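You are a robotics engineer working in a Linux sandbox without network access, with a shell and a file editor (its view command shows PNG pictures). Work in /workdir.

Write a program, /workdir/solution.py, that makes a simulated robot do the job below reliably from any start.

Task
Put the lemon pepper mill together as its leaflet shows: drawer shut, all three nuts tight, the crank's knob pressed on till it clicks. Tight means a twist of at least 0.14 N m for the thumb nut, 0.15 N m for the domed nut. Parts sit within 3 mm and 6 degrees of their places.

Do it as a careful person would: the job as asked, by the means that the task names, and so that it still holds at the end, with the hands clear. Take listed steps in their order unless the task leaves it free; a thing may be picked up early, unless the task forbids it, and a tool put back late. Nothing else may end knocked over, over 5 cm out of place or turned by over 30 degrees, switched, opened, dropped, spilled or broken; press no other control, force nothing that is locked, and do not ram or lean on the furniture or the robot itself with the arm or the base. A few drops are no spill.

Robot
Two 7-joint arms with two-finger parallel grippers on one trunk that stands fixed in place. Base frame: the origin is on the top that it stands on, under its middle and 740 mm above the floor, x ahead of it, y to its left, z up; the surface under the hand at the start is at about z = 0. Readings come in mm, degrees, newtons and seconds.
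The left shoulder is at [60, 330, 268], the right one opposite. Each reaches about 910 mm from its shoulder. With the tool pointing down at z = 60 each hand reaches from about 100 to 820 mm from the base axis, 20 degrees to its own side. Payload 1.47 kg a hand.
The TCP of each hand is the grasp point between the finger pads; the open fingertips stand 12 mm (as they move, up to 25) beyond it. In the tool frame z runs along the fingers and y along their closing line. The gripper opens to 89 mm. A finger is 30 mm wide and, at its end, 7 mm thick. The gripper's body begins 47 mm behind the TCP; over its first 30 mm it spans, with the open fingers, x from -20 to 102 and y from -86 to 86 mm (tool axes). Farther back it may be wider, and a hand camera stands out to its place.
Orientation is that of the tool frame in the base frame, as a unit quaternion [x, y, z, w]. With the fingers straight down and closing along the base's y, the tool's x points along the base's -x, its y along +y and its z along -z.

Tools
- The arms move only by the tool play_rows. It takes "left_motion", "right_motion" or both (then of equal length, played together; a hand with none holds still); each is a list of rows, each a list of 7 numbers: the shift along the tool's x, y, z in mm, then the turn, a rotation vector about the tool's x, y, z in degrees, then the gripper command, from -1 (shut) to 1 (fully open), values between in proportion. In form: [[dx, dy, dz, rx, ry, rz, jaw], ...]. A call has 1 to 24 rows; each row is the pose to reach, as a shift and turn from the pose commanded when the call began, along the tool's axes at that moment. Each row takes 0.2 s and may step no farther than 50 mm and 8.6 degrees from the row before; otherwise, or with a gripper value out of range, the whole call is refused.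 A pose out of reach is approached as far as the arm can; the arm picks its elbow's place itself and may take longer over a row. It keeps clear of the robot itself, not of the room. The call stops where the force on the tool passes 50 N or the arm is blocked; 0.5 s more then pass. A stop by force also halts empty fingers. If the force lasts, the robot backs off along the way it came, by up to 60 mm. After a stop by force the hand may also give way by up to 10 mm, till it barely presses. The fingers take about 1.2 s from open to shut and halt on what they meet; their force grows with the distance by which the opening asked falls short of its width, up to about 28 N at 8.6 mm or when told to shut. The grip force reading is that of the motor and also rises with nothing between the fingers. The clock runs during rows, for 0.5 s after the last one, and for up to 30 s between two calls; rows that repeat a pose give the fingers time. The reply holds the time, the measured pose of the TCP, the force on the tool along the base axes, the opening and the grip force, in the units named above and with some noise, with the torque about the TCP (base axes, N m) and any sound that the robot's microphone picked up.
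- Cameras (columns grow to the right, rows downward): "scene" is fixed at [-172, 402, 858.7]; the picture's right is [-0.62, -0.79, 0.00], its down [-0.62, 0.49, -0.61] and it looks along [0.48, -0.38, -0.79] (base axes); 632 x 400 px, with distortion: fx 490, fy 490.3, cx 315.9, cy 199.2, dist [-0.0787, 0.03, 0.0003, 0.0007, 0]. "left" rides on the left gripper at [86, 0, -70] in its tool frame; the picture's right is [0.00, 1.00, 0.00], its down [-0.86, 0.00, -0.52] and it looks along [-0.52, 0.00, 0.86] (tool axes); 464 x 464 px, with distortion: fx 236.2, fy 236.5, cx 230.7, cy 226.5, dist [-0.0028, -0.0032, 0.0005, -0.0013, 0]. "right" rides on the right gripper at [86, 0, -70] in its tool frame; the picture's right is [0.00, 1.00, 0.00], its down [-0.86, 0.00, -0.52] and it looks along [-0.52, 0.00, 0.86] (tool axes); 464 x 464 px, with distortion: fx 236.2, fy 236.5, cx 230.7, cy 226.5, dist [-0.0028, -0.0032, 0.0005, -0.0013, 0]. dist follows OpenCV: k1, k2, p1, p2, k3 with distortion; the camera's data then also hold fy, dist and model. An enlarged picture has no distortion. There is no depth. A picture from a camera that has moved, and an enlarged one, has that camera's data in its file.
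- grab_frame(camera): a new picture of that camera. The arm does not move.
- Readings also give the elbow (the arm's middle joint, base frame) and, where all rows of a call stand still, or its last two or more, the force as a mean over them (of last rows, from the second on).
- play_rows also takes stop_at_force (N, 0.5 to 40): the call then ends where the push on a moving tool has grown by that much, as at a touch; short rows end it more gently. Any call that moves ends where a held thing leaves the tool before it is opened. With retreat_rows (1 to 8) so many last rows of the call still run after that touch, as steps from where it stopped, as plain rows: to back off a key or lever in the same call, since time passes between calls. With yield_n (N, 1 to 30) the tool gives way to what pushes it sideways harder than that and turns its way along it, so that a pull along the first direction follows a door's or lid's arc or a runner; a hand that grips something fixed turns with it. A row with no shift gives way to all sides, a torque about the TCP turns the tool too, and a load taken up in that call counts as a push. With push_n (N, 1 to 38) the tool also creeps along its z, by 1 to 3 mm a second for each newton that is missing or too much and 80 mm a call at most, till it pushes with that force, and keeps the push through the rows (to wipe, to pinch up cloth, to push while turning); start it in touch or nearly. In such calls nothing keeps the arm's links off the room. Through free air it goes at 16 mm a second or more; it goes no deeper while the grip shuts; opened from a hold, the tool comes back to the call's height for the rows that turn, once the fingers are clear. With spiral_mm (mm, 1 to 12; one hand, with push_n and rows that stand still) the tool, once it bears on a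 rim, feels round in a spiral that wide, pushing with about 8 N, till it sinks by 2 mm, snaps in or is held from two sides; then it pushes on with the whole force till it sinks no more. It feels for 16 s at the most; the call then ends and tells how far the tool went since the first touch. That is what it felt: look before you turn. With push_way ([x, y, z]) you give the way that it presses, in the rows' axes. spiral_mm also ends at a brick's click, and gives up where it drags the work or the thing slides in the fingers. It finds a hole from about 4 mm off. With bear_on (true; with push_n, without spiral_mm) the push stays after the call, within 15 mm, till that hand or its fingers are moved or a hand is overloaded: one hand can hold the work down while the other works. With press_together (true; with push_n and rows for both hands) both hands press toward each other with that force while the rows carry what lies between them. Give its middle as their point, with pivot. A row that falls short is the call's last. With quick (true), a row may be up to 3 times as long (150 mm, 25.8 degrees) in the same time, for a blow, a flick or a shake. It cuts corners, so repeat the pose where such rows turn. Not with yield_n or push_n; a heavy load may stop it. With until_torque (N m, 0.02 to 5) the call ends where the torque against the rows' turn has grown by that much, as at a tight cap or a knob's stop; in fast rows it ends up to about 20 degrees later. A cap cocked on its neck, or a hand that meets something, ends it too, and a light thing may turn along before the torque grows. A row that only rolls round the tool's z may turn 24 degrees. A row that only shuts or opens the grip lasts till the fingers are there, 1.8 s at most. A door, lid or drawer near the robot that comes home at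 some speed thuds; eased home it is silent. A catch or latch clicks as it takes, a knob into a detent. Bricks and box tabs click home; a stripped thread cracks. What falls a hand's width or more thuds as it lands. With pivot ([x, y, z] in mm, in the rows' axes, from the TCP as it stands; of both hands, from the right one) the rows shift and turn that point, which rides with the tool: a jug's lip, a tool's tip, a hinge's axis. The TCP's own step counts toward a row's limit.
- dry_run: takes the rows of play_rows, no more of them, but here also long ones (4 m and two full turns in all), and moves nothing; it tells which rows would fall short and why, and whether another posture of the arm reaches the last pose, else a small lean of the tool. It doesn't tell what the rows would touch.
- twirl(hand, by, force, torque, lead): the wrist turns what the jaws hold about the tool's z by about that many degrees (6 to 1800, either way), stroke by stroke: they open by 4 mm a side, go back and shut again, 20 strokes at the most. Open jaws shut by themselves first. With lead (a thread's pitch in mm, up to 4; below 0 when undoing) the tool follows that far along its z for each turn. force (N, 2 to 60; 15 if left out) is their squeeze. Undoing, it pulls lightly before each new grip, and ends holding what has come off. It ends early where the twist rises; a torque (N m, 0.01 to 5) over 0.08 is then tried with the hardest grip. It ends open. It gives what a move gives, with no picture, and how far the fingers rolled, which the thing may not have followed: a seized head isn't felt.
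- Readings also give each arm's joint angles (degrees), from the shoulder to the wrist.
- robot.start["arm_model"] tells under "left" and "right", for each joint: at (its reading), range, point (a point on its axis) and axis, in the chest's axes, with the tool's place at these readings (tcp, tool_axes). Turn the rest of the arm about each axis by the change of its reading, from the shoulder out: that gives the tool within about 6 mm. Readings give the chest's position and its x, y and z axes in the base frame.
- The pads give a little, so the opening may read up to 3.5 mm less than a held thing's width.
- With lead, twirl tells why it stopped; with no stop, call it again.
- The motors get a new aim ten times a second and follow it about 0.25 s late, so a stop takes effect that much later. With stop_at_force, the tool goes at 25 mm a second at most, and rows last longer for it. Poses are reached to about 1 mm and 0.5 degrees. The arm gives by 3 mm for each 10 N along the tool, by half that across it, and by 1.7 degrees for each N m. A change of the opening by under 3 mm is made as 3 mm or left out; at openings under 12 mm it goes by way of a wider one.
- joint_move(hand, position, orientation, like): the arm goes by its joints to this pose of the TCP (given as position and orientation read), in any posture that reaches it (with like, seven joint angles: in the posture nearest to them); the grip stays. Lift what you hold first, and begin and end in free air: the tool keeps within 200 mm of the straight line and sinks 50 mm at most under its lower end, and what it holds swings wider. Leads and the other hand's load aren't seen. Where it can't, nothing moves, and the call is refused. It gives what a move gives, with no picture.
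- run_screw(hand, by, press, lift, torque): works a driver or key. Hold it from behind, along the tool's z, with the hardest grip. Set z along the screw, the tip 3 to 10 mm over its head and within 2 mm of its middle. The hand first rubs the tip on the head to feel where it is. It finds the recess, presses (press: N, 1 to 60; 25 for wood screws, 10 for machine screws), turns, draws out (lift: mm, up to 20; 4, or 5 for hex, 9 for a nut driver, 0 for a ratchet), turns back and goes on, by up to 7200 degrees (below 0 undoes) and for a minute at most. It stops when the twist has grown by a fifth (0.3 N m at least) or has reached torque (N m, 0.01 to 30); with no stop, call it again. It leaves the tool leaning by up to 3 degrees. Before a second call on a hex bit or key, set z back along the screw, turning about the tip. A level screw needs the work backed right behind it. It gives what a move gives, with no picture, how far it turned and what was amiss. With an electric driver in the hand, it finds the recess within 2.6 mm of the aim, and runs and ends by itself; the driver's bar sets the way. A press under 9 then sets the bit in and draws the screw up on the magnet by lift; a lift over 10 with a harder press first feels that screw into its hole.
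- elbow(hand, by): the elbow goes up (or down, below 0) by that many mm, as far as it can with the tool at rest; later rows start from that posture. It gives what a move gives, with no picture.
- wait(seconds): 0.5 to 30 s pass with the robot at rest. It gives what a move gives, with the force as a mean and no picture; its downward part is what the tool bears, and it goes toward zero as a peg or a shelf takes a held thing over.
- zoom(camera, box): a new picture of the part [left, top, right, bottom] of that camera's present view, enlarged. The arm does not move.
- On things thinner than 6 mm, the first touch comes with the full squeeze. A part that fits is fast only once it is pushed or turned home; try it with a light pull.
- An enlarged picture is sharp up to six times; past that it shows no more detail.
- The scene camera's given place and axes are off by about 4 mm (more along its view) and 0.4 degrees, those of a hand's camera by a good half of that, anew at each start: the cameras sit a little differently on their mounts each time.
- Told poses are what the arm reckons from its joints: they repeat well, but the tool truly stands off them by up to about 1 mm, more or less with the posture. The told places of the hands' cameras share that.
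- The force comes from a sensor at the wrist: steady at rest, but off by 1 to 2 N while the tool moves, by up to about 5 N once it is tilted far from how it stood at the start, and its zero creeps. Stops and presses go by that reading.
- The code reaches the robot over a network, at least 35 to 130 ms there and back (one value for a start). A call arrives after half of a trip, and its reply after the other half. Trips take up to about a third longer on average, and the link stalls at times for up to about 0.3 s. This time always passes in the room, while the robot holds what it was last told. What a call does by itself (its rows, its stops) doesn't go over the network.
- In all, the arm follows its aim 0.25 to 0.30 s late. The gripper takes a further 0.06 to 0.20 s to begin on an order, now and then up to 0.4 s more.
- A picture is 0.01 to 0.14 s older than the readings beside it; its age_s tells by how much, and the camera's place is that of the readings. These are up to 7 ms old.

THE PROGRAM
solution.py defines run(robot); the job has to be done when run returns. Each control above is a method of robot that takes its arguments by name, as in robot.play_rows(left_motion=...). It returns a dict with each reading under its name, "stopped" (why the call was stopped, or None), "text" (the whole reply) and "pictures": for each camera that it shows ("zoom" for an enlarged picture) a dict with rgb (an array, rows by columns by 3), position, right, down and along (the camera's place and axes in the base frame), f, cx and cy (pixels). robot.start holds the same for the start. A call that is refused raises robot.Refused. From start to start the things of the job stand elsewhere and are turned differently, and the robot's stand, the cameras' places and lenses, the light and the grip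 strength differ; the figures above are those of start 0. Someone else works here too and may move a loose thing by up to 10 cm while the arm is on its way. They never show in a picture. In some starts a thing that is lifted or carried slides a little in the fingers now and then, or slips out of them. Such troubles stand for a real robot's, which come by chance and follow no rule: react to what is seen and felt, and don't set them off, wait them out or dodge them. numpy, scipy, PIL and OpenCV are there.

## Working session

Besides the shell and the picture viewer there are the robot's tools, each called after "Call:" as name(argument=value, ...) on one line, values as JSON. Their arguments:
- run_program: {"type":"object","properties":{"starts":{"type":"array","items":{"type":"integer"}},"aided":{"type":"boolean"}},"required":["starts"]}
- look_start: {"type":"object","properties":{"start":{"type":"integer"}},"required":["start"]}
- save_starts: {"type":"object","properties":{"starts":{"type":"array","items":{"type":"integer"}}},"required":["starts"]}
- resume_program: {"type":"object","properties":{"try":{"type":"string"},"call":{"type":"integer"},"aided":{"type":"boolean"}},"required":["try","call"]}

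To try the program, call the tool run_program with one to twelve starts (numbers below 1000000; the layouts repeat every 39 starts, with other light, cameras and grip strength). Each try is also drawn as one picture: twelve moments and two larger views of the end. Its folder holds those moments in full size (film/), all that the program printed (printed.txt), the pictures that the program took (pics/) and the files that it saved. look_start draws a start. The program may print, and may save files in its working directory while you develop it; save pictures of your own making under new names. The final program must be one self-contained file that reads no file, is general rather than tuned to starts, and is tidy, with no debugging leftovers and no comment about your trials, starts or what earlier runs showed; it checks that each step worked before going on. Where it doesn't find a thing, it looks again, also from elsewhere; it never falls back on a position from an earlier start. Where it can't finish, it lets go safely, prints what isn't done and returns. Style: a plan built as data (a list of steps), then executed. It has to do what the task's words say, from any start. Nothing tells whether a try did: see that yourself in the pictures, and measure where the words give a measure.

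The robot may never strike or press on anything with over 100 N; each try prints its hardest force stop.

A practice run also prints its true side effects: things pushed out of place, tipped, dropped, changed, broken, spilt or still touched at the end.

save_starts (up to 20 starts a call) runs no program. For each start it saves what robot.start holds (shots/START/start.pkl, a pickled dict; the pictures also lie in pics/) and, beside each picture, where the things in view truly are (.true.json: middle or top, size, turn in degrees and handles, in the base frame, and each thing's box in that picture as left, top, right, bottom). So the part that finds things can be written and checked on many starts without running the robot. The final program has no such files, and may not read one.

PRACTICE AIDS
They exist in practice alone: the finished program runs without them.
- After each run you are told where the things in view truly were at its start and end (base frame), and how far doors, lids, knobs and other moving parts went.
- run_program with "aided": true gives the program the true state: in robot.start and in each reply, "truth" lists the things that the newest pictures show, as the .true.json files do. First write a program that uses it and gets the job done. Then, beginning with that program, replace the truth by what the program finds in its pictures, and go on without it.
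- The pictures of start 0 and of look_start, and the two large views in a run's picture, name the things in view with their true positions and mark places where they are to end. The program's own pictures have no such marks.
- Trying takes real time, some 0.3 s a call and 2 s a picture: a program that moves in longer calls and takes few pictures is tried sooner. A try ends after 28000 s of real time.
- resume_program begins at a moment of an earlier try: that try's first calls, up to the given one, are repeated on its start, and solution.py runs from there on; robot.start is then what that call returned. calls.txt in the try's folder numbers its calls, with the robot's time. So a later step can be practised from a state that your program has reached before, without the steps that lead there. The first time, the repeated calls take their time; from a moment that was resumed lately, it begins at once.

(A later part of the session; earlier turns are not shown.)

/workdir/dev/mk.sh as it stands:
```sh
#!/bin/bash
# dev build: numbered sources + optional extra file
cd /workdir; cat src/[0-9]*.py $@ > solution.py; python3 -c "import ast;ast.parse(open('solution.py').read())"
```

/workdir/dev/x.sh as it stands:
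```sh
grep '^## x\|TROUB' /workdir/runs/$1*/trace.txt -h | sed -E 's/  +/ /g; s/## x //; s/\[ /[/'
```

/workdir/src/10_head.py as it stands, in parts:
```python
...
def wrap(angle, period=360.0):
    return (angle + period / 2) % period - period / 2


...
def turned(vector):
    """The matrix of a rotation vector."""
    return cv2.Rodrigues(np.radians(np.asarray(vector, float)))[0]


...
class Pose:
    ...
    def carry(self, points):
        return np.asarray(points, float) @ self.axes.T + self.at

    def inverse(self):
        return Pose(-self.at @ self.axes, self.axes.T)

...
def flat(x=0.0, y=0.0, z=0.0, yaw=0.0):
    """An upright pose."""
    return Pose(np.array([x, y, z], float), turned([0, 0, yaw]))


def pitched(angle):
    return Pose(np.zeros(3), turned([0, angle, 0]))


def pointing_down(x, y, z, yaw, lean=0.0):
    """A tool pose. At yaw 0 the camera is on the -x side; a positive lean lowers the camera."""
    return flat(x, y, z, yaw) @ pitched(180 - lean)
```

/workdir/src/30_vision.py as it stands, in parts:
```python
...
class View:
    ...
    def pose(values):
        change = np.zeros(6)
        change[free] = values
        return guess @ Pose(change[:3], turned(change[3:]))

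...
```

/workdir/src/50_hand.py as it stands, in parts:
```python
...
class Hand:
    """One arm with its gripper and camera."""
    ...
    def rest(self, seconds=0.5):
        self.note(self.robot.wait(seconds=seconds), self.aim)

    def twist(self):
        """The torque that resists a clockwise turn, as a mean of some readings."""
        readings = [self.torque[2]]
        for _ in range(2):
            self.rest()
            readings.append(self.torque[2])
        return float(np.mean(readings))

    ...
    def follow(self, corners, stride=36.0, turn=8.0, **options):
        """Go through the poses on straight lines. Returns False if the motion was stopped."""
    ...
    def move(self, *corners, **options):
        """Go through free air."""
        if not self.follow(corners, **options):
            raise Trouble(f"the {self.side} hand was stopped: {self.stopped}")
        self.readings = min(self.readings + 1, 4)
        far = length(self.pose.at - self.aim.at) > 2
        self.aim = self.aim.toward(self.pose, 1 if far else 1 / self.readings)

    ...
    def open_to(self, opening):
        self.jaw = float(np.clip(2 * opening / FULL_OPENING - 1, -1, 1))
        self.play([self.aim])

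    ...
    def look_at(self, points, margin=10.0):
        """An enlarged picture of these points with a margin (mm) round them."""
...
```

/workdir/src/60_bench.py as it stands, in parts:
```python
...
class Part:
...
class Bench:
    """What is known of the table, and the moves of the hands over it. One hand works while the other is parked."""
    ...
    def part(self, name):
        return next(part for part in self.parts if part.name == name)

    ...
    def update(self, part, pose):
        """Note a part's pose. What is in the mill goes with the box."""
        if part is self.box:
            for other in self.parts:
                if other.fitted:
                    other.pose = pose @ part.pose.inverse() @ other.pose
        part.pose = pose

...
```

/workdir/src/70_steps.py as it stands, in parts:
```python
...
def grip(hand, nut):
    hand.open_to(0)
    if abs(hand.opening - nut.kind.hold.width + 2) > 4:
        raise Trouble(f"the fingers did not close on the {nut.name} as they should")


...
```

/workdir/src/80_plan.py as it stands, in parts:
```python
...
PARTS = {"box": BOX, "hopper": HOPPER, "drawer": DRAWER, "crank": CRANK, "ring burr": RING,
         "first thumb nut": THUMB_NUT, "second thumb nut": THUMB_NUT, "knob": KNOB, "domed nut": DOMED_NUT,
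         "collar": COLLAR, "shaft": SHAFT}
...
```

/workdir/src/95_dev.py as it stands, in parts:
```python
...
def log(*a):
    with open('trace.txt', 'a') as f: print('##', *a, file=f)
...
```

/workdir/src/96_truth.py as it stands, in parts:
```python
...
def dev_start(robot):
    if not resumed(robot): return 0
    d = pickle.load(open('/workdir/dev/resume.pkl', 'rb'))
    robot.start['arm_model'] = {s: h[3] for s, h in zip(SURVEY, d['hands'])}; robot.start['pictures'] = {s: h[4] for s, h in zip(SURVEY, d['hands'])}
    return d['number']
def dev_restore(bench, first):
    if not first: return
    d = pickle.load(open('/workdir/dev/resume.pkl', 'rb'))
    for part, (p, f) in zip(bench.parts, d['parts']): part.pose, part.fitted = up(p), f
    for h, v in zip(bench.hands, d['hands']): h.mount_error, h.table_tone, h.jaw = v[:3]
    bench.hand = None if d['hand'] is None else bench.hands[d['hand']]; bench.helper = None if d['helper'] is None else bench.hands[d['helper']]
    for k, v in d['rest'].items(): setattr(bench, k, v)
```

```bash
cd /workdir; d=runs/044_start115; grep -n "x total" -B3 -A3 $d/trace.txt | sed -E 's/ j \[[^]]*\]//' | cut -c1-200; ls $d/state*; t=$(grep "x total" -B1 $d/trace.txt | head -1 | awk '{print $2}'); grep " $t s" $d/calls.txt
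```

```text
422-t: 547.0 r open_to<grip<stroke<xtighten [286.1  41.6 166. ] yaw -57.4 F [ 0.3 -0.2 -1.3] T [ 0.04 -0.11  0.  ] w 22.1 
423-t: 550.6 r follow<stroke<xtighten<carry_out [286.1  42.1 165.6] yaw -164.4 F [-1.3 -0.1 -1.1] T [ 0.12 -0.11  0.01] w 22.1 
424-t: 551.8 r open_to<stroke<xtighten<carry_out [286.4  42.2 165.5] yaw -164.4 F [-0.6 -0.3 -1.1] T [ 0.04 -0.08  0.  ] w 31.7 
425:## x total 2105.0
426-t: 555.2 r follow<move<xwrench<xtighten [286.3  41.9 166. ] yaw -57.3 F [-0.8 -0.4 -0.9] T [ 0.05 -0.11  0.01] w 31.7 
427-t: 556.2 r rest<twist<xwrench<xtighten [286.4  42.  166. ] yaw -57.4 F [-0.8 -0.4 -0.9] T [ 0.06 -0.12  0.01] w 31.7 
428-t: 557.3 r rest<twist<xwrench<xtighten [286.4  42.  166. ] yaw -57.4 F [-0.9 -0.3 -1. ] T [ 0.04 -0.12  0.  ] w 31.7 
runs/044_start115/state00.pkl
runs/044_start115/state01.pkl
runs/044_start115/state02.pkl
runs/044_start115/state03.pkl
runs/044_start115/state04.pkl
runs/044_start115/state05.pkl
runs/044_start115/state06.pkl
runs/044_start115/state07.pkl
runs/044_start115/state08.pkl
runs/044_start115/state09.pkl
397 551.8 s play_rows
```

```bash
cd /workdir; cp runs/044_start115/state08.pkl dev/resume.pkl; cat > dev/x_wall.py <<'E'

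TRUTH=[None]; V=[0]
_note=Hand.note
def note(self,reply,aim=None):
    TRUTH[0]=reply.get('truth') or TRUTH[0]; _note(self,reply,aim)
Hand.note=note
def TT():
    T={t['name']:t for t in TRUTH[0]}; return T['domed nut'],T['burr shaft'],T['crank']
def zz(a): return '%d/%d/%d'%(a['foot_top_z'][0],a['centre'][2],a['foot_top_z'][1])
def nn():
    a,b,c=TT(); return (a['yaw']-b['yaw'])%360
S={}
def total():
    if not S: S.update(total=2105,last=nn())
    S['total']+=wrap(S['last']-nn()); S['last']=nn(); return S['total']
def tr():
    a,b,c=TT()
    return 'T%d m%d cs%d t%d%d%d'%(total(),(a['yaw']-c['yaw'])%45,wrap(c['yaw']-b['yaw'],90),a['tilt'],b['tilt'],c['tilt'])
def zs(): return ' '.join(zz(t) for t in TT())
def setup(robot):
    first = dev_start(robot)
    bench = Bench(robot, [Part(name, kind) for name, kind in PARTS.items()])
    dev_restore(bench, first)
    hand,H=bench.hand,bench.helper; nut=bench.part('domed nut')
    hand.look_at(nut.pose.carry(nut.kind.edges),80)
    return bench,hand,H,nut
E
cat > dev/x_wall1.py <<'E'
def run(robot):
    bench,hand,H,nut=setup(robot)
    log('x start',tr(),zs())
    hub=flat(*hand.pose.at[:2],132,TT()[2]['yaw']); H0=H.aim
    def hp(d): return hub@d@hub.inverse()@H0
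    W={'up':pitched(-1.5),'dn':pitched(1.5),'r+':Pose(np.zeros(3),turned([2.5,0,0])),'r-':Pose(np.zeros(3),turned([-2.5,0,0])),'x+':flat(1.5),'x-':flat(-1.5)}
    start=pointing_down(*hand.pose.at[:2],165.5,-57.4); wig=0
    for k in range(7):
        hand.move(start); idle=hand.twist(); grip(hand,nut); log('x grip',tr(),zs())
        for turn in range(5,131,5):
            hand.follow([start@flat(yaw=turn)],turn=5.1); T=hand.torque[2]-idle
            log('x %.2f'%T,hand.opening,tr())
            if T>0.27 and wig<5:
                hand.rest(); T=hand.torque[2]-idle; log('x rest %.2f'%T,tr())
                if T>0.24:
                    wig+=1
                    for name,d in W.items():
                        H.follow([hp(d)]); hand.rest(); T=hand.torque[2]-idle; log('x',name,'%.2f'%T,H.force,tr())
                        if T<0.14: break
                    H.follow([H0])
        hand.open_to(32); hand.rest(); log('x open',tr(),zs())
        if total()>2520: break
E
dev/mk.sh dev/x_wall.py dev/x_wall1.py
```

```text
(no output)
```

Call:
resume_program(try="044_start115", call=397, aided=true)

```text
start 115: the program ran to its end; ended at 823 s after 284 calls; force stops 0; side effects: pm crank is still touched; picture: runs/046_start115/film.png
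truly, at the start (base frame, mm): mill box middle [289.0, 43.0, 44.0], turned -92.0 degrees; mill drawer middle [85.0, 182.0, 20.0], turned 53.0 degrees; ring burr middle [371.0, 349.0, 14.0], turned -160.0 degrees; burr shaft middle [289.0, 277.0, 46.0], turned 37.0 degrees; copper hopper middle [378.0, 224.0, 18.0], turned 83.0 degrees; setting collar middle [151.0, -14.0, 7.0], turned 61.0 degrees; crank middle [145.0, -102.0, 12.0], turned -15.0 degrees; thumb nut middle [253.0, -143.0, 8.0], turned 49.0 degrees; thumb nut middle [245.0, -75.0, 8.0], turned 145.0 degrees; domed nut middle [375.0, -27.0, 10.0], turned 98.0 degrees; crank knob middle [421.0, -78.0, 17.0], turned -57.0 degrees; leaflet middle [565.0, 43.0, 133.0], turned -90.0 degrees; juice glass middle [300.0, -360.0, 31.0], turned -90.0 degrees
truly, at the end (base frame, mm): mill box middle [287.0, 43.0, 44.0], turned -92.0 degrees; mill drawer middle [85.0, 182.0, 20.0], turned 53.0 degrees; ring burr middle [286.0, 42.0, 70.0], turned -125.0 degrees; burr shaft middle [285.0, 42.0, 102.0], turned -11.0 degrees; copper hopper middle [286.0, 42.0, 92.0], turned 88.0 degrees; setting collar middle [151.0, -14.0, 7.0], turned 61.0 degrees; crank middle [288.0, 77.0, 137.0], turned 86.0 degrees; thumb nut middle [253.0, -143.0, 8.0], turned 49.0 degrees; thumb nut middle [245.0, -75.0, 8.0], turned 145.0 degrees; domed nut middle [285.0, 42.0, 147.0], turned -49.0 degrees; crank knob middle [421.0, -78.0, 17.0], turned -57.0 degrees; leaflet middle [565.0, 43.0, 133.0], turned -90.0 degrees; juice glass middle [300.0, -360.0, 31.0], turned -90.0 degrees
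```

```bash
cd /workdir; bash dev/x.sh 046 | tr '\n' '|' | sed 's/grip/\ngrip/g; s/|0\./|./g'
```

```text
start T2105 m41 cs6 t000 138/148/157 56/102/149 126/137/149|
grip T2105 m41 cs6 t000 138/148/157 56/102/149 126/137/149|.01 24.0 T2110 m36 cs6 t000|.01 24.0 T2115 m31 cs6 t000|.01 24.0 T2120 m26 cs6 t000|.02 24.0 T2125 m21 cs6 t000|.01 24.0 T2130 m16 cs6 t000|.01 24.0 T2135 m11 cs6 t000|.01 24.0 T2140 m6 cs6 t000|.01 24.0 T2145 m1 cs6 t000|.03 24.0 T2150 m41 cs6 t000|.03 24.0 T2155 m36 cs6 t000|.01 24.0 T2160 m31 cs6 t000|.03 24.0 T2165 m26 cs6 t000|.06 24.0 T2169 m22 cs6 t000|.04 24.0 T2174 m17 cs6 t000|.04 24.0 T2179 m12 cs6 t000|.04 24.0 T2184 m7 cs6 t000|.07 23.7 T2186 m4 cs7 t000|.01 23.0 T2186 m4 cs7 t000|-0.09 22.7 T2187 m4 cs6 t000|.04 22.4 T2189 m2 cs6 t000|.03 22.4 T2194 m42 cs6 t000|.06 22.4 T2199 m37 cs6 t000|.04 22.4 T2204 m32 cs6 t000|.04 22.4 T2209 m27 cs6 t000|.10 22.4 T2212 m23 cs7 t000|.16 22.4 T2217 m18 cs7 t000|open T2217 m18 cs7 t000 137/147/157 56/102/149 125/137/149|
grip T2217 m18 cs7 t000 137/147/157 56/102/149 125/137/149|.09 22.7 T2222 m13 cs7 t000|.15 22.7 T2226 m8 cs8 t000|.08 22.4 T2234 m1 cs7 t000|.05 22.4 T2240 m40 cs7 t000|.06 22.4 T2245 m35 cs7 t000|.05 22.4 T2250 m30 cs7 t000|.08 22.4 T2255 m25 cs7 t000|.24 22.4 T2258 m21 cs8 t000|.25 22.4 T2263 m16 cs8 t000|.23 22.4 T2268 m11 cs8 t010|.09 22.4 T2274 m5 cs8 t000|.08 22.4 T2280 m0 cs7 t000|.08 22.4 T2285 m40 cs7 t000|.07 22.4 T2290 m35 cs7 t000|.07 22.4 T2295 m30 cs7 t000|.08 22.4 T2300 m25 cs7 t000|.07 22.4 T2304 m21 cs7 t000|.11 22.4 T2310 m15 cs7 t000|.07 22.4 T2315 m10 cs7 t000|.09 22.4 T2320 m5 cs7 t000|.09 22.4 T2325 m0 cs7 t000|.11 22.4 T2330 m40 cs7 t000|.08 22.4 T2335 m35 cs7 t000|.10 22.4 T2340 m30 cs7 t000|.08 22.4 T2345 m25 cs7 t000|.10 22.4 T2350 m20 cs7 t000|open T2350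 m20 cs7 t110 137/147/157 56/102/149 125/137/149|
grip T2349 m21 cs7 t000 137/147/157 56/102/149 125/137/149|.10 23.0 T2354 m16 cs7 t111|.09 23.0 T2359 m11 cs7 t111|.11 23.0 T2363 m6 cs8 t111|.10 23.0 T2368 m1 cs8 t111|.29 23.7 T2370 m0 cs7 t111|rest 0.30 T2370 m0 cs7 t111|up 0.24 [3.1 -3.9 -0.8] T2370 m44 cs8 t112|dn 0.11 [2.5 -2.1 3.5] T2370 m0 cs7 t101|.22 23.7 T2370 m0 cs7 t111|.18 24.0 T2370 m0 cs7 t111|.12 24.0 T2370 m0 cs7 t111|.06 23.7 T2371 m44 cs7 t111|.01 23.0 T2370 m0 cs7 t111|-0.09 22.4 T2370 m0 cs7 t111|.27 22.1 T2370 m0 cs7 t111|rest 0.27 T2371 m0 cs6 t111|up 0.16 [3.4 -3.6 -1. ] T2371 m0 cs6 t112|dn 0.14 [2.8 -3.5 3.1] T2371 m0 cs6 t000|r+ 0.20 [4.3 -4.9 1. ] T2371 m44 cs7 t001|r- 0.10 [3. -3.5 1.2] T2371 m0 cs6 t111|.39 22.7 T2370 m0 cs7 t000|rest 0.39 T2370 m0 cs7 t000|up 0.29 [5.1 -3.9 -1.2] T2370 m0 cs7 t111|dn 0.27 [4.2 -2.7 3.4] T2370 m0 cs7 t000|r+ 0.26 [4.8 -2.8 0.5] T2370 m0 cs7 t111|r- 0.22 [4.3 -2.7 1.4] T2370 m0 cs7 t111|x+ 0.26 [5. -5.8 0.2] T2370 m0 cs7 t000|x- 0.23 [4.6 -0.4 0.5] T2370 m0 cs7 t000|.28 23.0 T2370 m0 cs7 t000|rest 0.26 T2370 m0 cs7 t000|up 0.16 [3.3 -3.5 -0.7] T2370 m0 cs7 t111|dn 0.20 [3.5 -2.5 3.4] T2370 m0 cs7 t000|r+ 0.21 [4.3 -4.6 0.2] T2371 m44 cs7 t001|r- 0.14 [3.3 -3.2 1.5] T2370 m44 cs8 t111|x+ 0.18 [4.5 -6.3 0.3] T2371 m44 cs7 t000|x- 0.17 [4.2 -0.4 1. ] T2371 m44 cs7 t000|.22 23.7 T2371 m44 cs7 t000|.17 24.0 T2371 m44 cs7 t000|.09 24.0 T2370 m0 cs7 t000|.06 23.7 T2370 m0 cs7 t000|-0.01 23.0 T2370 m0 cs7 t000|-0.10 22.4 T2370 m0 cs7 t000|.28 22.4 T2371 m44 cs7 t000|rest 0.29 T2371 m44 cs7 t000|up 0.17 [3.7 -2.1 -0.7] T2371 m0 cs6 t111|dn 0.15 [3.5 -4.2 3.7] T2371 m0 cs6 t000|r+ 0.14 [3.4 -3.1 0.7] T2371 m0 cs6 t001|r- 0.15 [3.3 -3. 1.3] T2371 m44 cs7 t222|x+ 0.14 [3.8 -5.3 0.9] T2371 m44 cs7 t000|x- 0.15 [3.9 -0.6 0.7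] T2371 m44 cs7 t000|.39 22.7 T2371 m44 cs7 t000|.31 23.0 T2371 m44 cs7 t000|.23 23.7 T2370 m0 cs7 t000|.18 24.0 T2370 m0 cs7 t000|.11 24.0 T2370 m0 cs7 t000|open T2371 m0 cs6 t000 137/147/157 56/102/149 125/137/148|
grip T2371 m0 cs6 t000 137/147/157 56/102/149 125/137/148|.01 23.0 T2371 m0 cs6 t000|-0.08 22.7 T2370 m1 cs6 t000|.24 22.1 T2370 m0 cs7 t000|.39 22.7 T2370 m0 cs7 t000|.30 23.0 T2370 m0 cs7 t000|.25 23.7 T2370 m0 cs7 t000|.18 24.0 T2370 m0 cs7 t000|.13 24.0 T2371 m0 cs6 t000|.09 23.7 T2371 m0 cs6 t000|.00 23.0 T2371 m0 cs6 t000|-0.08 22.7 T2371 m0 cs6 t000|.24 22.1 T2370 m0 cs7 t000|.40 22.7 T2371 m44 cs7 t000|.29 23.0 T2371 m44 cs7 t000|.24 23.7 T2370 m0 cs7 t000|.20 24.0 T2370 m0 cs7 t000|.14 24.0 T2370 m0 cs7 t000|.08 23.7 T2371 m0 cs6 t000|.02 23.0 T2371 m0 cs6 t000|-0.08 22.7 T2371 m0 cs6 t000|.23 22.1 T2370 m0 cs7 t000|.39 22.7 T2371 m44 cs7 t000|.30 23.0 T2371 m44 cs7 t000|.25 23.7 T2371 m44 cs7 t000|.20 24.0 T2370 m0 cs7 t000|.14 24.0 T2370 m0 cs7 t000|open T2371 m0 cs6 t000 137/147/157 56/102/149 125/137/148|
grip T2371 m0 cs6 t000 137/147/157 56/102/149 125/137/148|.01 23.0 T2371 m0 cs6 t000|-0.08 22.7 T2371 m0 cs6 t000|.23 22.1 T2370 m0 cs7 t000|.40 22.7 T2371 m44 cs7 t000|.31 23.0 T2370 m0 cs7 t000|.26 23.7 T2370 m0 cs7 t000|.19 24.0 T2370 m0 cs7 t000|.13 24.0 T2370 m0 cs7 t000|.08 23.7 T2371 m0 cs6 t000|.01 23.0 T2371 m0 cs6 t000|-0.07 22.7 T2371 m0 cs6 t000|.23 22.1 T2370 m0 cs7 t000|.40 22.7 T2371 m44 cs7 t000|.31 23.0 T2371 m44 cs7 t000|.23 23.7 T2370 m0 cs7 t000|.19 24.0 T2370 m0 cs7 t000|.13 24.0 T2370 m0 cs7 t000|.08 23.7 T2371 m0 cs6 t000|.02 23.0 T2371 m0 cs6 t000|-0.08 22.7 T2371 m0 cs6 t000|.21 22.1 T2371 m44 cs7 t000|.36 22.7 T2371 m44 cs7 t000|.30 23.0 T2371 m44 cs7 t000|.25 23.7 T2371 m44 cs7 t000|.20 24.0 T2371 m44 cs7 t000|.14 24.0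 T2371 m44 cs7 t000|open T2371 m0 cs6 t000 137/147/157 56/102/149 125/137/148|
grip T2371 m0 cs6 t000 137/147/157 56/102/149 125/137/148|.01 23.0 T2371 m0 cs6 t000|-0.08 22.7 T2371 m0 cs6 t000|.22 22.1 T2370 m0 cs7 t000|.41 22.7 T2371 m44 cs7 t000|.29 23.0 T2371 m44 cs7 t000|.25 23.7 T2370 m0 cs7 t000|.18 24.0 T2370 m0 cs7 t000|.14 24.0 T2370 m0 cs7 t000|.07 23.7 T2371 m0 cs6 t000|.01 23.0 T2371 m0 cs6 t000|-0.07 22.7 T2371 m0 cs6 t000|.21 22.1 T2370 m0 cs7 t000|.39 22.7 T2371 m44 cs7 t000|.30 23.0 T2371 m44 cs7 t000|.26 23.7 T2371 m44 cs7 t000|.19 24.0 T2371 m44 cs7 t000|.13 24.0 T2370 m0 cs7 t000|.08 23.7 T2370 m0 cs7 t000|.02 23.0 T2371 m0 cs6 t000|-0.07 22.7 T2371 m0 cs6 t000|.24 22.1 T2371 m44 cs7 t000|.40 22.7 T2371 m0 cs6 t000|.32 23.0 T2371 m44 cs7 t000|.26 23.7 T2371 m44 cs7 t000|.21 24.0 T2371 m44 cs7 t000|.14 24.0 T2371 m44 cs7 t000|open T2370 m0 cs7 t000 137/147/157 56/102/149 125/137/148|
grip T2371 m0 cs6 t000 137/147/157 56/102/149 125/137/148|.00 23.0 T2371 m0 cs6 t000|-0.09 22.7 T2371 m0 cs6 t000|.22 22.1 T2370 m0 cs7 t000|.40 22.7 T2371 m44 cs7 t000|.30 23.0 T2371 m44 cs7 t000|.24 23.7 T2371 m44 cs7 t000|.18 24.0 T2370 m0 cs7 t000|.12 24.0 T2370 m0 cs7 t000|.06 23.7 T2371 m0 cs6 t000|-0.01 23.0 T2371 m0 cs6 t000|-0.09 22.7 T2371 m0 cs6 t000|.22 22.1 T2371 m44 cs7 t000|.38 22.7 T2371 m44 cs7 t000|.31 23.0 T2371 m44 cs7 t000|.23 23.7 T2371 m44 cs7 t000|.18 24.0 T2371 m44 cs7 t000|.12 24.0 T2371 m44 cs7 t000|.07 23.7 T2370 m0 cs7 t000|.01 23.0 T2370 m0 cs7 t000|-0.08 22.7 T2371 m0 cs6 t000|.21 22.1 T2371 m44 cs7 t000|.39 22.7 T2371 m0 cs6 t000|.30 23.0 T2371 m44 cs7 t000|.25 23.7 T2371 m44 cs7 t000|.18 24.0 T2371 m44 cs7 t000|.13 24.0 T2371 m44 cs7 t000|open T2370 m0 cs7 t000 137/147/157 56/102/149 125/137/148|
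```

```bash
cd /workdir && wc -l src/*.py && cat src/10_head.py src/20_parts.py
```

```text
  103 src/10_head.py
  185 src/20_parts.py
  142 src/30_vision.py
  123 src/40_find.py
  236 src/50_hand.py
  444 src/60_bench.py
  427 src/70_steps.py
   73 src/80_plan.py
   23 src/95_dev.py
   41 src/96_truth.py
 1797 total
"""Puts the lemon pepper mill together in the order of its leaflet.

The job is the list PLAN at the end of this file. Every part is found with the hand cameras,
measured from close by, set in its place by feel and checked before the next one is taken.
Lengths are in mm, angles in degrees, forces in N and torques in N m.
"""
from dataclasses import dataclass, replace
from functools import cache, partial
from itertools import product

import cv2
import numpy as np
from scipy.spatial.transform import Rotation


class Trouble(Exception):
    """Something did not work; the step may be tried again."""


class Surprise(Trouble):
    """Things are not where they were thought to be; the table has to be looked over again."""


# ---------------------------------------------------------------- geometry

UP = np.array([0.0, 0.0, 1.0])


def wrap(angle, period=360.0):
    return (angle + period / 2) % period - period / 2


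def length(vector):
    return float(np.linalg.norm(vector))


def bearing(vector):
    return float(np.degrees(np.arctan2(vector[1], vector[0])))


def heading(angle):
    return np.array([np.cos(np.radians(angle)), np.sin(np.radians(angle)), 0.0])


def turned(vector):
    """The matrix of a rotation vector."""
    return cv2.Rodrigues(np.radians(np.asarray(vector, float)))[0]


def turn_of(matrix):
    """The rotation vector of a matrix."""
    return Rotation.from_matrix(matrix).as_rotvec(degrees=True)


@dataclass(frozen=True, eq=False)
class Pose:
    at: np.ndarray
    axes: np.ndarray

    def __matmul__(self, other):
        return Pose(self.carry(other.at), self.axes @ other.axes)

    def carry(self, points):
        return np.asarray(points, float) @ self.axes.T + self.at

    def inverse(self):
        return Pose(-self.at @ self.axes, self.axes.T)

    def shifted(self, by):
        return Pose(self.at + by, self.axes)

    def raised(self, by):
        return self.shifted(by * UP)

    def at_height(self, z):
        return self.raised(z - self.at[2])

    def toward(self, other, share):
        turn = turn_of(self.axes.T @ other.axes)
        return Pose(self.at + share * (other.at - self.at), self.axes @ turned(share * turn))

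    @property
    def yaw(self):
        return wrap(bearing(self.axes[:, 1]) - 90)

    @property
    def dip(self):
        """How far the x axis points below the level."""
        return float(np.degrees(np.arcsin(np.clip(-self.axes[2, 0], -1, 1))))


def flat(x=0.0, y=0.0, z=0.0, yaw=0.0):
    """An upright pose."""
    return Pose(np.array([x, y, z], float), turned([0, 0, yaw]))


def pitched(angle):
    return Pose(np.zeros(3), turned([0, angle, 0]))


def pointing_down(x, y, z, yaw, lean=0.0):
    """A tool pose. At yaw 0 the camera is on the -x side; a positive lean lowers the camera."""
    return flat(x, y, z, yaw) @ pitched(180 - lean)


# ---------------------------------------------------------------- the parts
# An edge is an array of pairs of points: a sample, and a neighbour that gives its direction.

def circle(x, y, z, radius, count=36, span=(0, 360)):
    angle = np.radians(span[0] + (span[1] - span[0]) * (np.arange(count) + 0.5) / count)
    angle = np.stack([angle, angle + 0.005], 1)
    return np.stack([x + radius * np.cos(angle), y + radius * np.sin(angle), z + 0 * angle], 2)


def line(start, end, count=16):
    share = (np.arange(count) + 1) / (count + 1)
    share = np.stack([share, share + 0.002], 1)[..., None]
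    return np.array(start, float) * (1 - share) + np.array(end, float) * share


def rectangle(x0, x1, y0, y1, z, count=16):
    corners = [(x0, y0, z), (x1, y0, z), (x1, y1, z), (x0, y1, z)]
    return joined(*[line(corners[k - 1], corners[k], count) for k in range(4)])


def joined(*edges):
    return np.concatenate(edges)


def mirrored(edges, axis):
    """The edges together with their mirror image."""
    return joined(edges, edges * np.where(np.arange(3) == axis, -1, 1))


def unhidden(edges, eye, solid):
    """Those edges from which the way to the eye leads through no point for which solid(x, y, z) holds."""
    way = eye - edges[:, :1]
    sight = edges[:, :1] + np.arange(0, 100, 0.7)[:, None] * way / np.linalg.norm(way, axis=2, keepdims=True)
    return edges[~solid(*np.moveaxis(sight, -1, 0)).any(1)]


def turned_outline(profile, eye, count=50):
    """The edges that bound a turned part, given as (radius, z) from below, as it is seen from the eye."""
    radius, z = np.array(profile, float).T
    rise, inward = np.diff(z), -np.diff(radius)
    facing = (rise * radius[:-1] + inward * (z[:-1] - eye[2])) / (rise * length(eye[:2]) + 1e-9)
    graze = np.concatenate([[0], np.arccos(np.clip(facing, -1, 1)), [np.pi]])
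    path = np.stack([radius.repeat(2), graze.repeat(2)[1:-1], z.repeat(2)])
    run = np.append(0, np.hypot(np.diff(path[1]) * path[0, 1:], 0.7 * np.diff(path[2])).cumsum())
    spots = (np.arange(count)[:, None] + [0.5, 0.52]) * run[-1] / count
    out, angle, up = (np.interp(spots, run, column) for column in path)
    edges = mirrored(np.stack([out * np.cos(angle), out * np.sin(angle), up], 2), 1)
    edges = flat(yaw=bearing(eye)).carry(edges)
    sight = edges[:, :1] + np.linspace(-0.25, 0.25, 40)[:, None] * (eye - edges[:, :1])
    solid = np.interp(sight[..., 2], z, radius, 0, 0)
    return edges[(np.hypot(sight[..., 0], sight[..., 1]) > solid - 0.2).all(1)]


def block_outline(low, high, eye):
    """The edges that bound a block between two corners as it is seen from the eye."""
    corners, facing, edges = np.array([low, high], float), np.array([eye < low, eye > high]), []
    for axes, sides in product([(0, 1), (1, 2), (2, 0)], product((0, 1), repeat=2)):
        if facing[sides, axes].sum() == 1:
            ends = corners.copy()
            ends[:, axes] = corners[sides, axes]
            edges.append(line(*ends, int(length(ends[1] - ends[0]) / 4)))
    return joined(*edges)


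def drawer_outline(eye):
    """The edges of the drawer's tray, front and knob that are seen from the eye."""
    tray = joined(block_outline((-28.1, 0, 1), (28.1, 82.4, 34.9), eye), rectangle(-23.2, 23.2, 0, 78.3, 34.9))
    edges = [tray[tray[:, 0, 1] > 1], block_outline((-28.6, -5.9, 1), (28.6, -0.5, 39.3), eye)]
    if eye[1] < -50:
        edges.append(Pose(np.array([0, -25.2, 20]), turned([90, 0, 0])).carry(circle(0, 0, 0, 6, 16)))
    return unhidden(joined(*edges), eye,
                    lambda x, y, z: (abs(x) < 27.5) & (y > -5) & (y < 81.5) & (z < np.where(y < -1, 38, 33.5)))


def shaft_outline(eye):
    """The edges of the shaft's square and of its threaded end that are seen from the eye."""
    corners = mirrored(mirrored(line((4, 4, 70), (4, 4, 80), 6), 0), 1)
    edges = joined(rectangle(-4, 4, -4, 4, 70, 10), rectangle(-4, 4, -4, 4, 80, 10), corners, circle(0, 0, 92.6, 2, 20))
    edges = unhidden(edges, eye, lambda x, y, z: np.where(z < 81, np.maximum(abs(x), abs(y)) < 3.7,
                                                          (np.hypot(x, y) < 3.2) & (z < 92)))
    return joined(edges, flat(yaw=bearing(eye)).carry(mirrored(line((0, 3, 86), (0, 3, 91), 4), 1)))


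def discs_over(x0, x1, y0, y1, top, radius=14):
    """Discs (x, y, radius, top) that cover a rectangle."""
    inset = 0.8 * radius
    xs, ys = (np.linspace(a + inset, b - inset, int((b - a) / (1.2 * radius))) for a, b in ((x0, x1), (y0, y1)))
    return [(x, y, radius, top) for x in xs for y in ys]


@dataclass(frozen=True)
class Hold:
    """A way to take a part: where, with which tool yaws, how wide it is there, how low the fingertips go."""
    at: tuple
    yaws: tuple
    width: float
    tips: float
    spare: float = 16.0


@dataclass(frozen=True, eq=False)
class Kind:
    """The looks and the shape of a part, in a frame that stands on its underside."""
    name: str
    tone: tuple                    # brightness, redness and blueness against the table
    edges: np.ndarray
    discs: list                    # upright cylinders (x, y, radius, top) that cover it
    hold: Hold                     # the hold in which it is fitted
    other_holds: tuple = ()        # more holds for moving it about
    symmetry: float = 0.0          # the turn after which it is the same again; 0 for round parts
    aspect: object = None          # gives the edges for an eye, where they depend on that

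    def edges_from(self, eye):
        return self.aspect(eye) if self.aspect else self.edges

    @property
    def height(self):
        return max(disc[3] for disc in self.discs)

    def discs_at(self, pose):
        discs = np.array(self.discs, float)
        tops = pose.carry(discs[:, [0, 1, 3]])
        return np.column_stack([tops[:, :2], discs[:, 2], tops[:, 2]])

    @cache
    def contour(self, gap=0.0, z=0.0):
        """Points all round the part, a gap away from it."""
        discs = np.array(self.discs, float)
        points = joined(*[circle(x, y, z, abs(radius + gap), 16) for x, y, radius, _ in discs])[:, 0]
        return points[(np.linalg.norm(points[:, None, :2] - discs[:, :2], axis=2) - discs[:, 2]).min(1) > gap - 1]


ANY_YAW = tuple(range(0, 360, 15))

BOX = Kind(
    "mill box", (0.0, 0.55, -0.15),
    joined(rectangle(-76, 76, -48, 52, 74, 24), circle(0, 0, 74, 22.5, 40)),
    discs_over(-78, 78, -54, 54, 74) + [(-62, 0, 4, 88), (62, 0, 4, 88)],
    Hold((0, 36), (0, 180), 35, 60, 9), symmetry=360)
DRAWER = Kind(
    "drawer", (0.45, 0.41, -0.21),
    joined(mirrored(line((23.3, 2, 34.4), (23.3, 77, 34.4)), 0), mirrored(line((28.3, 2, 34.4), (28.3, 77, 34.4)), 0),
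           line((-22, 79, 34.4), (22, 79, 34.4)), line((-22, -0.3, 38.5), (22, -0.3, 38.5)),
           line((-22, -6, 38.5), (22, -6, 38.5)), mirrored(line((8, -17, 20), (8, -25, 20), 8), 0)),
    discs_over(-29, 29, -6, 84, 39) + [(0, -17, 11, 28)],
    Hold((0, 19), (90, 270), 56.5, 8),
    (Hold((0, 42), (90, 270), 56.5, 8), Hold((0, 64), (90, 270), 56.5, 8), Hold((0, 81.5), (0, 180), 5, 18),
     Hold((25.8, 42), (90, 270), 5, 18), Hold((-25.8, 42), (90, 270), 5, 18)), 360, drawer_outline)
RING = Kind(
    "ring burr", (0.7, 0.22, 0.06), joined(circle(0, 0, 28, 17.95), circle(0, 0, 27, 22)), [(0, 0, 22, 28)],
    Hold((0, 0), ANY_YAW, 44, 18.5), (Hold((0, 0), ANY_YAW, 44, 6),))
SHAFT = Kind(
    "burr shaft", (0.2, 0.17, 0.06),
    joined(circle(0, 0, 92.6, 2, 24), rectangle(-4, 4, -4, 4, 80, 8), circle(0, 0, 70, 5.5, 16)),
    [(0, 0, 15, 22), (0, 0, 8, 93)],
    Hold((0, 0), (0, 90, 180, 270), 8, 71.5), (Hold((0, 0), ANY_YAW, 12, 40, 20),), 90, shaft_outline)
HOPPER = Kind(
    "hopper", (-0.1, 0.68, -0.31),
    joined(circle(0, 0, 36, 29.55), circle(0, 0, 36, 26.35), circle(0, 0, 36, 11.1, 16), circle(0, 0, 36, 6.4, 16),
           mirrored(joined(mirrored(line((42, 11, 4), (72, 11, 4), 10), 1), line((73, -10, 4), (73, 10, 4), 6),
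                           circle(62, 0, 4, 3.8, 10)), 0)),
    [(0, 0, 30, 36)] + [(x, 0, 14, 4) for x in (-64, -50, -36, 36, 50, 64)],
    Hold((0, 0), (0, 180, 30, 150, 210, 330), 59, 21), (Hold((0, 0), ANY_YAW, 59, 16),), 180)
THUMB_NUT = Kind(
    "thumb nut", (0.0, 0.44, -0.76), joined(circle(0, 0, 16, 10.03), circle(0, 0, 16, 3.3, 20)), [(0, 0, 11, 16)],
    Hold((0, 0), ANY_YAW, 22, 6), (Hold((0, 0), ANY_YAW, 22, 2),))
COLLAR = Kind(
    "setting collar", (-0.43, 0.21, 0.11), joined(circle(0, 0, 14, 14.05), circle(0, 0, 14, 6.5, 28)), [(0, 0, 15, 14)],
    Hold((0, 0), ANY_YAW, 30, 3))
CRANK = Kind(
    "crank", (-0.25, 0.22, 0.12),
    joined(circle(0, 0, 12, 12, 30, (40, 320)), rectangle(-4.4, 4.4, -4.4, 4.4, 12, 6),
           mirrored(line((14, 6.9, 8.2), (62, 6.9, 8.2)), 1), circle(72, 0, 9, 10, 24, (-130, 130))),
    [(0, 0, 12, 12), (18, 0, 9, 9), (30, 0, 9, 9), (42, 0, 9, 9), (54, 0, 9, 9), (72, 0, 10, 23)],
    Hold((30, 0), (0, 180), 14, 2), (Hold((42, 0), (0, 180), 14, 2),), 360)
DOMED_NUT = Kind(
    "domed nut", (0.5, 0.22, 0.1), joined(circle(0, 0, 17, 9), circle(0, 0, 20, 3, 20)), [(0, 0, 12, 20)],
    Hold((0, 0), ANY_YAW, 24, 3),
    aspect=partial(turned_outline, [(8.5, 0), (11.45, 3.4), (11.55, 15), (9.5, 17.3), (5, 19.3)]))
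KNOB = Kind(
    "crank knob", (0.35, 0.44, -0.26), joined(circle(0, 0, 27, 14), circle(0, 0, 34, 5, 20)), [(0, 0, 15, 34)],
    Hold((0, 0), ANY_YAW, 30, 10),
    aspect=partial(turned_outline, [(11, 0), (11, 4), (9.5, 7.2), (13.8, 14.6), (15, 20.3), (15, 27.2), (12, 32.2), (5, 34.4)]))
```

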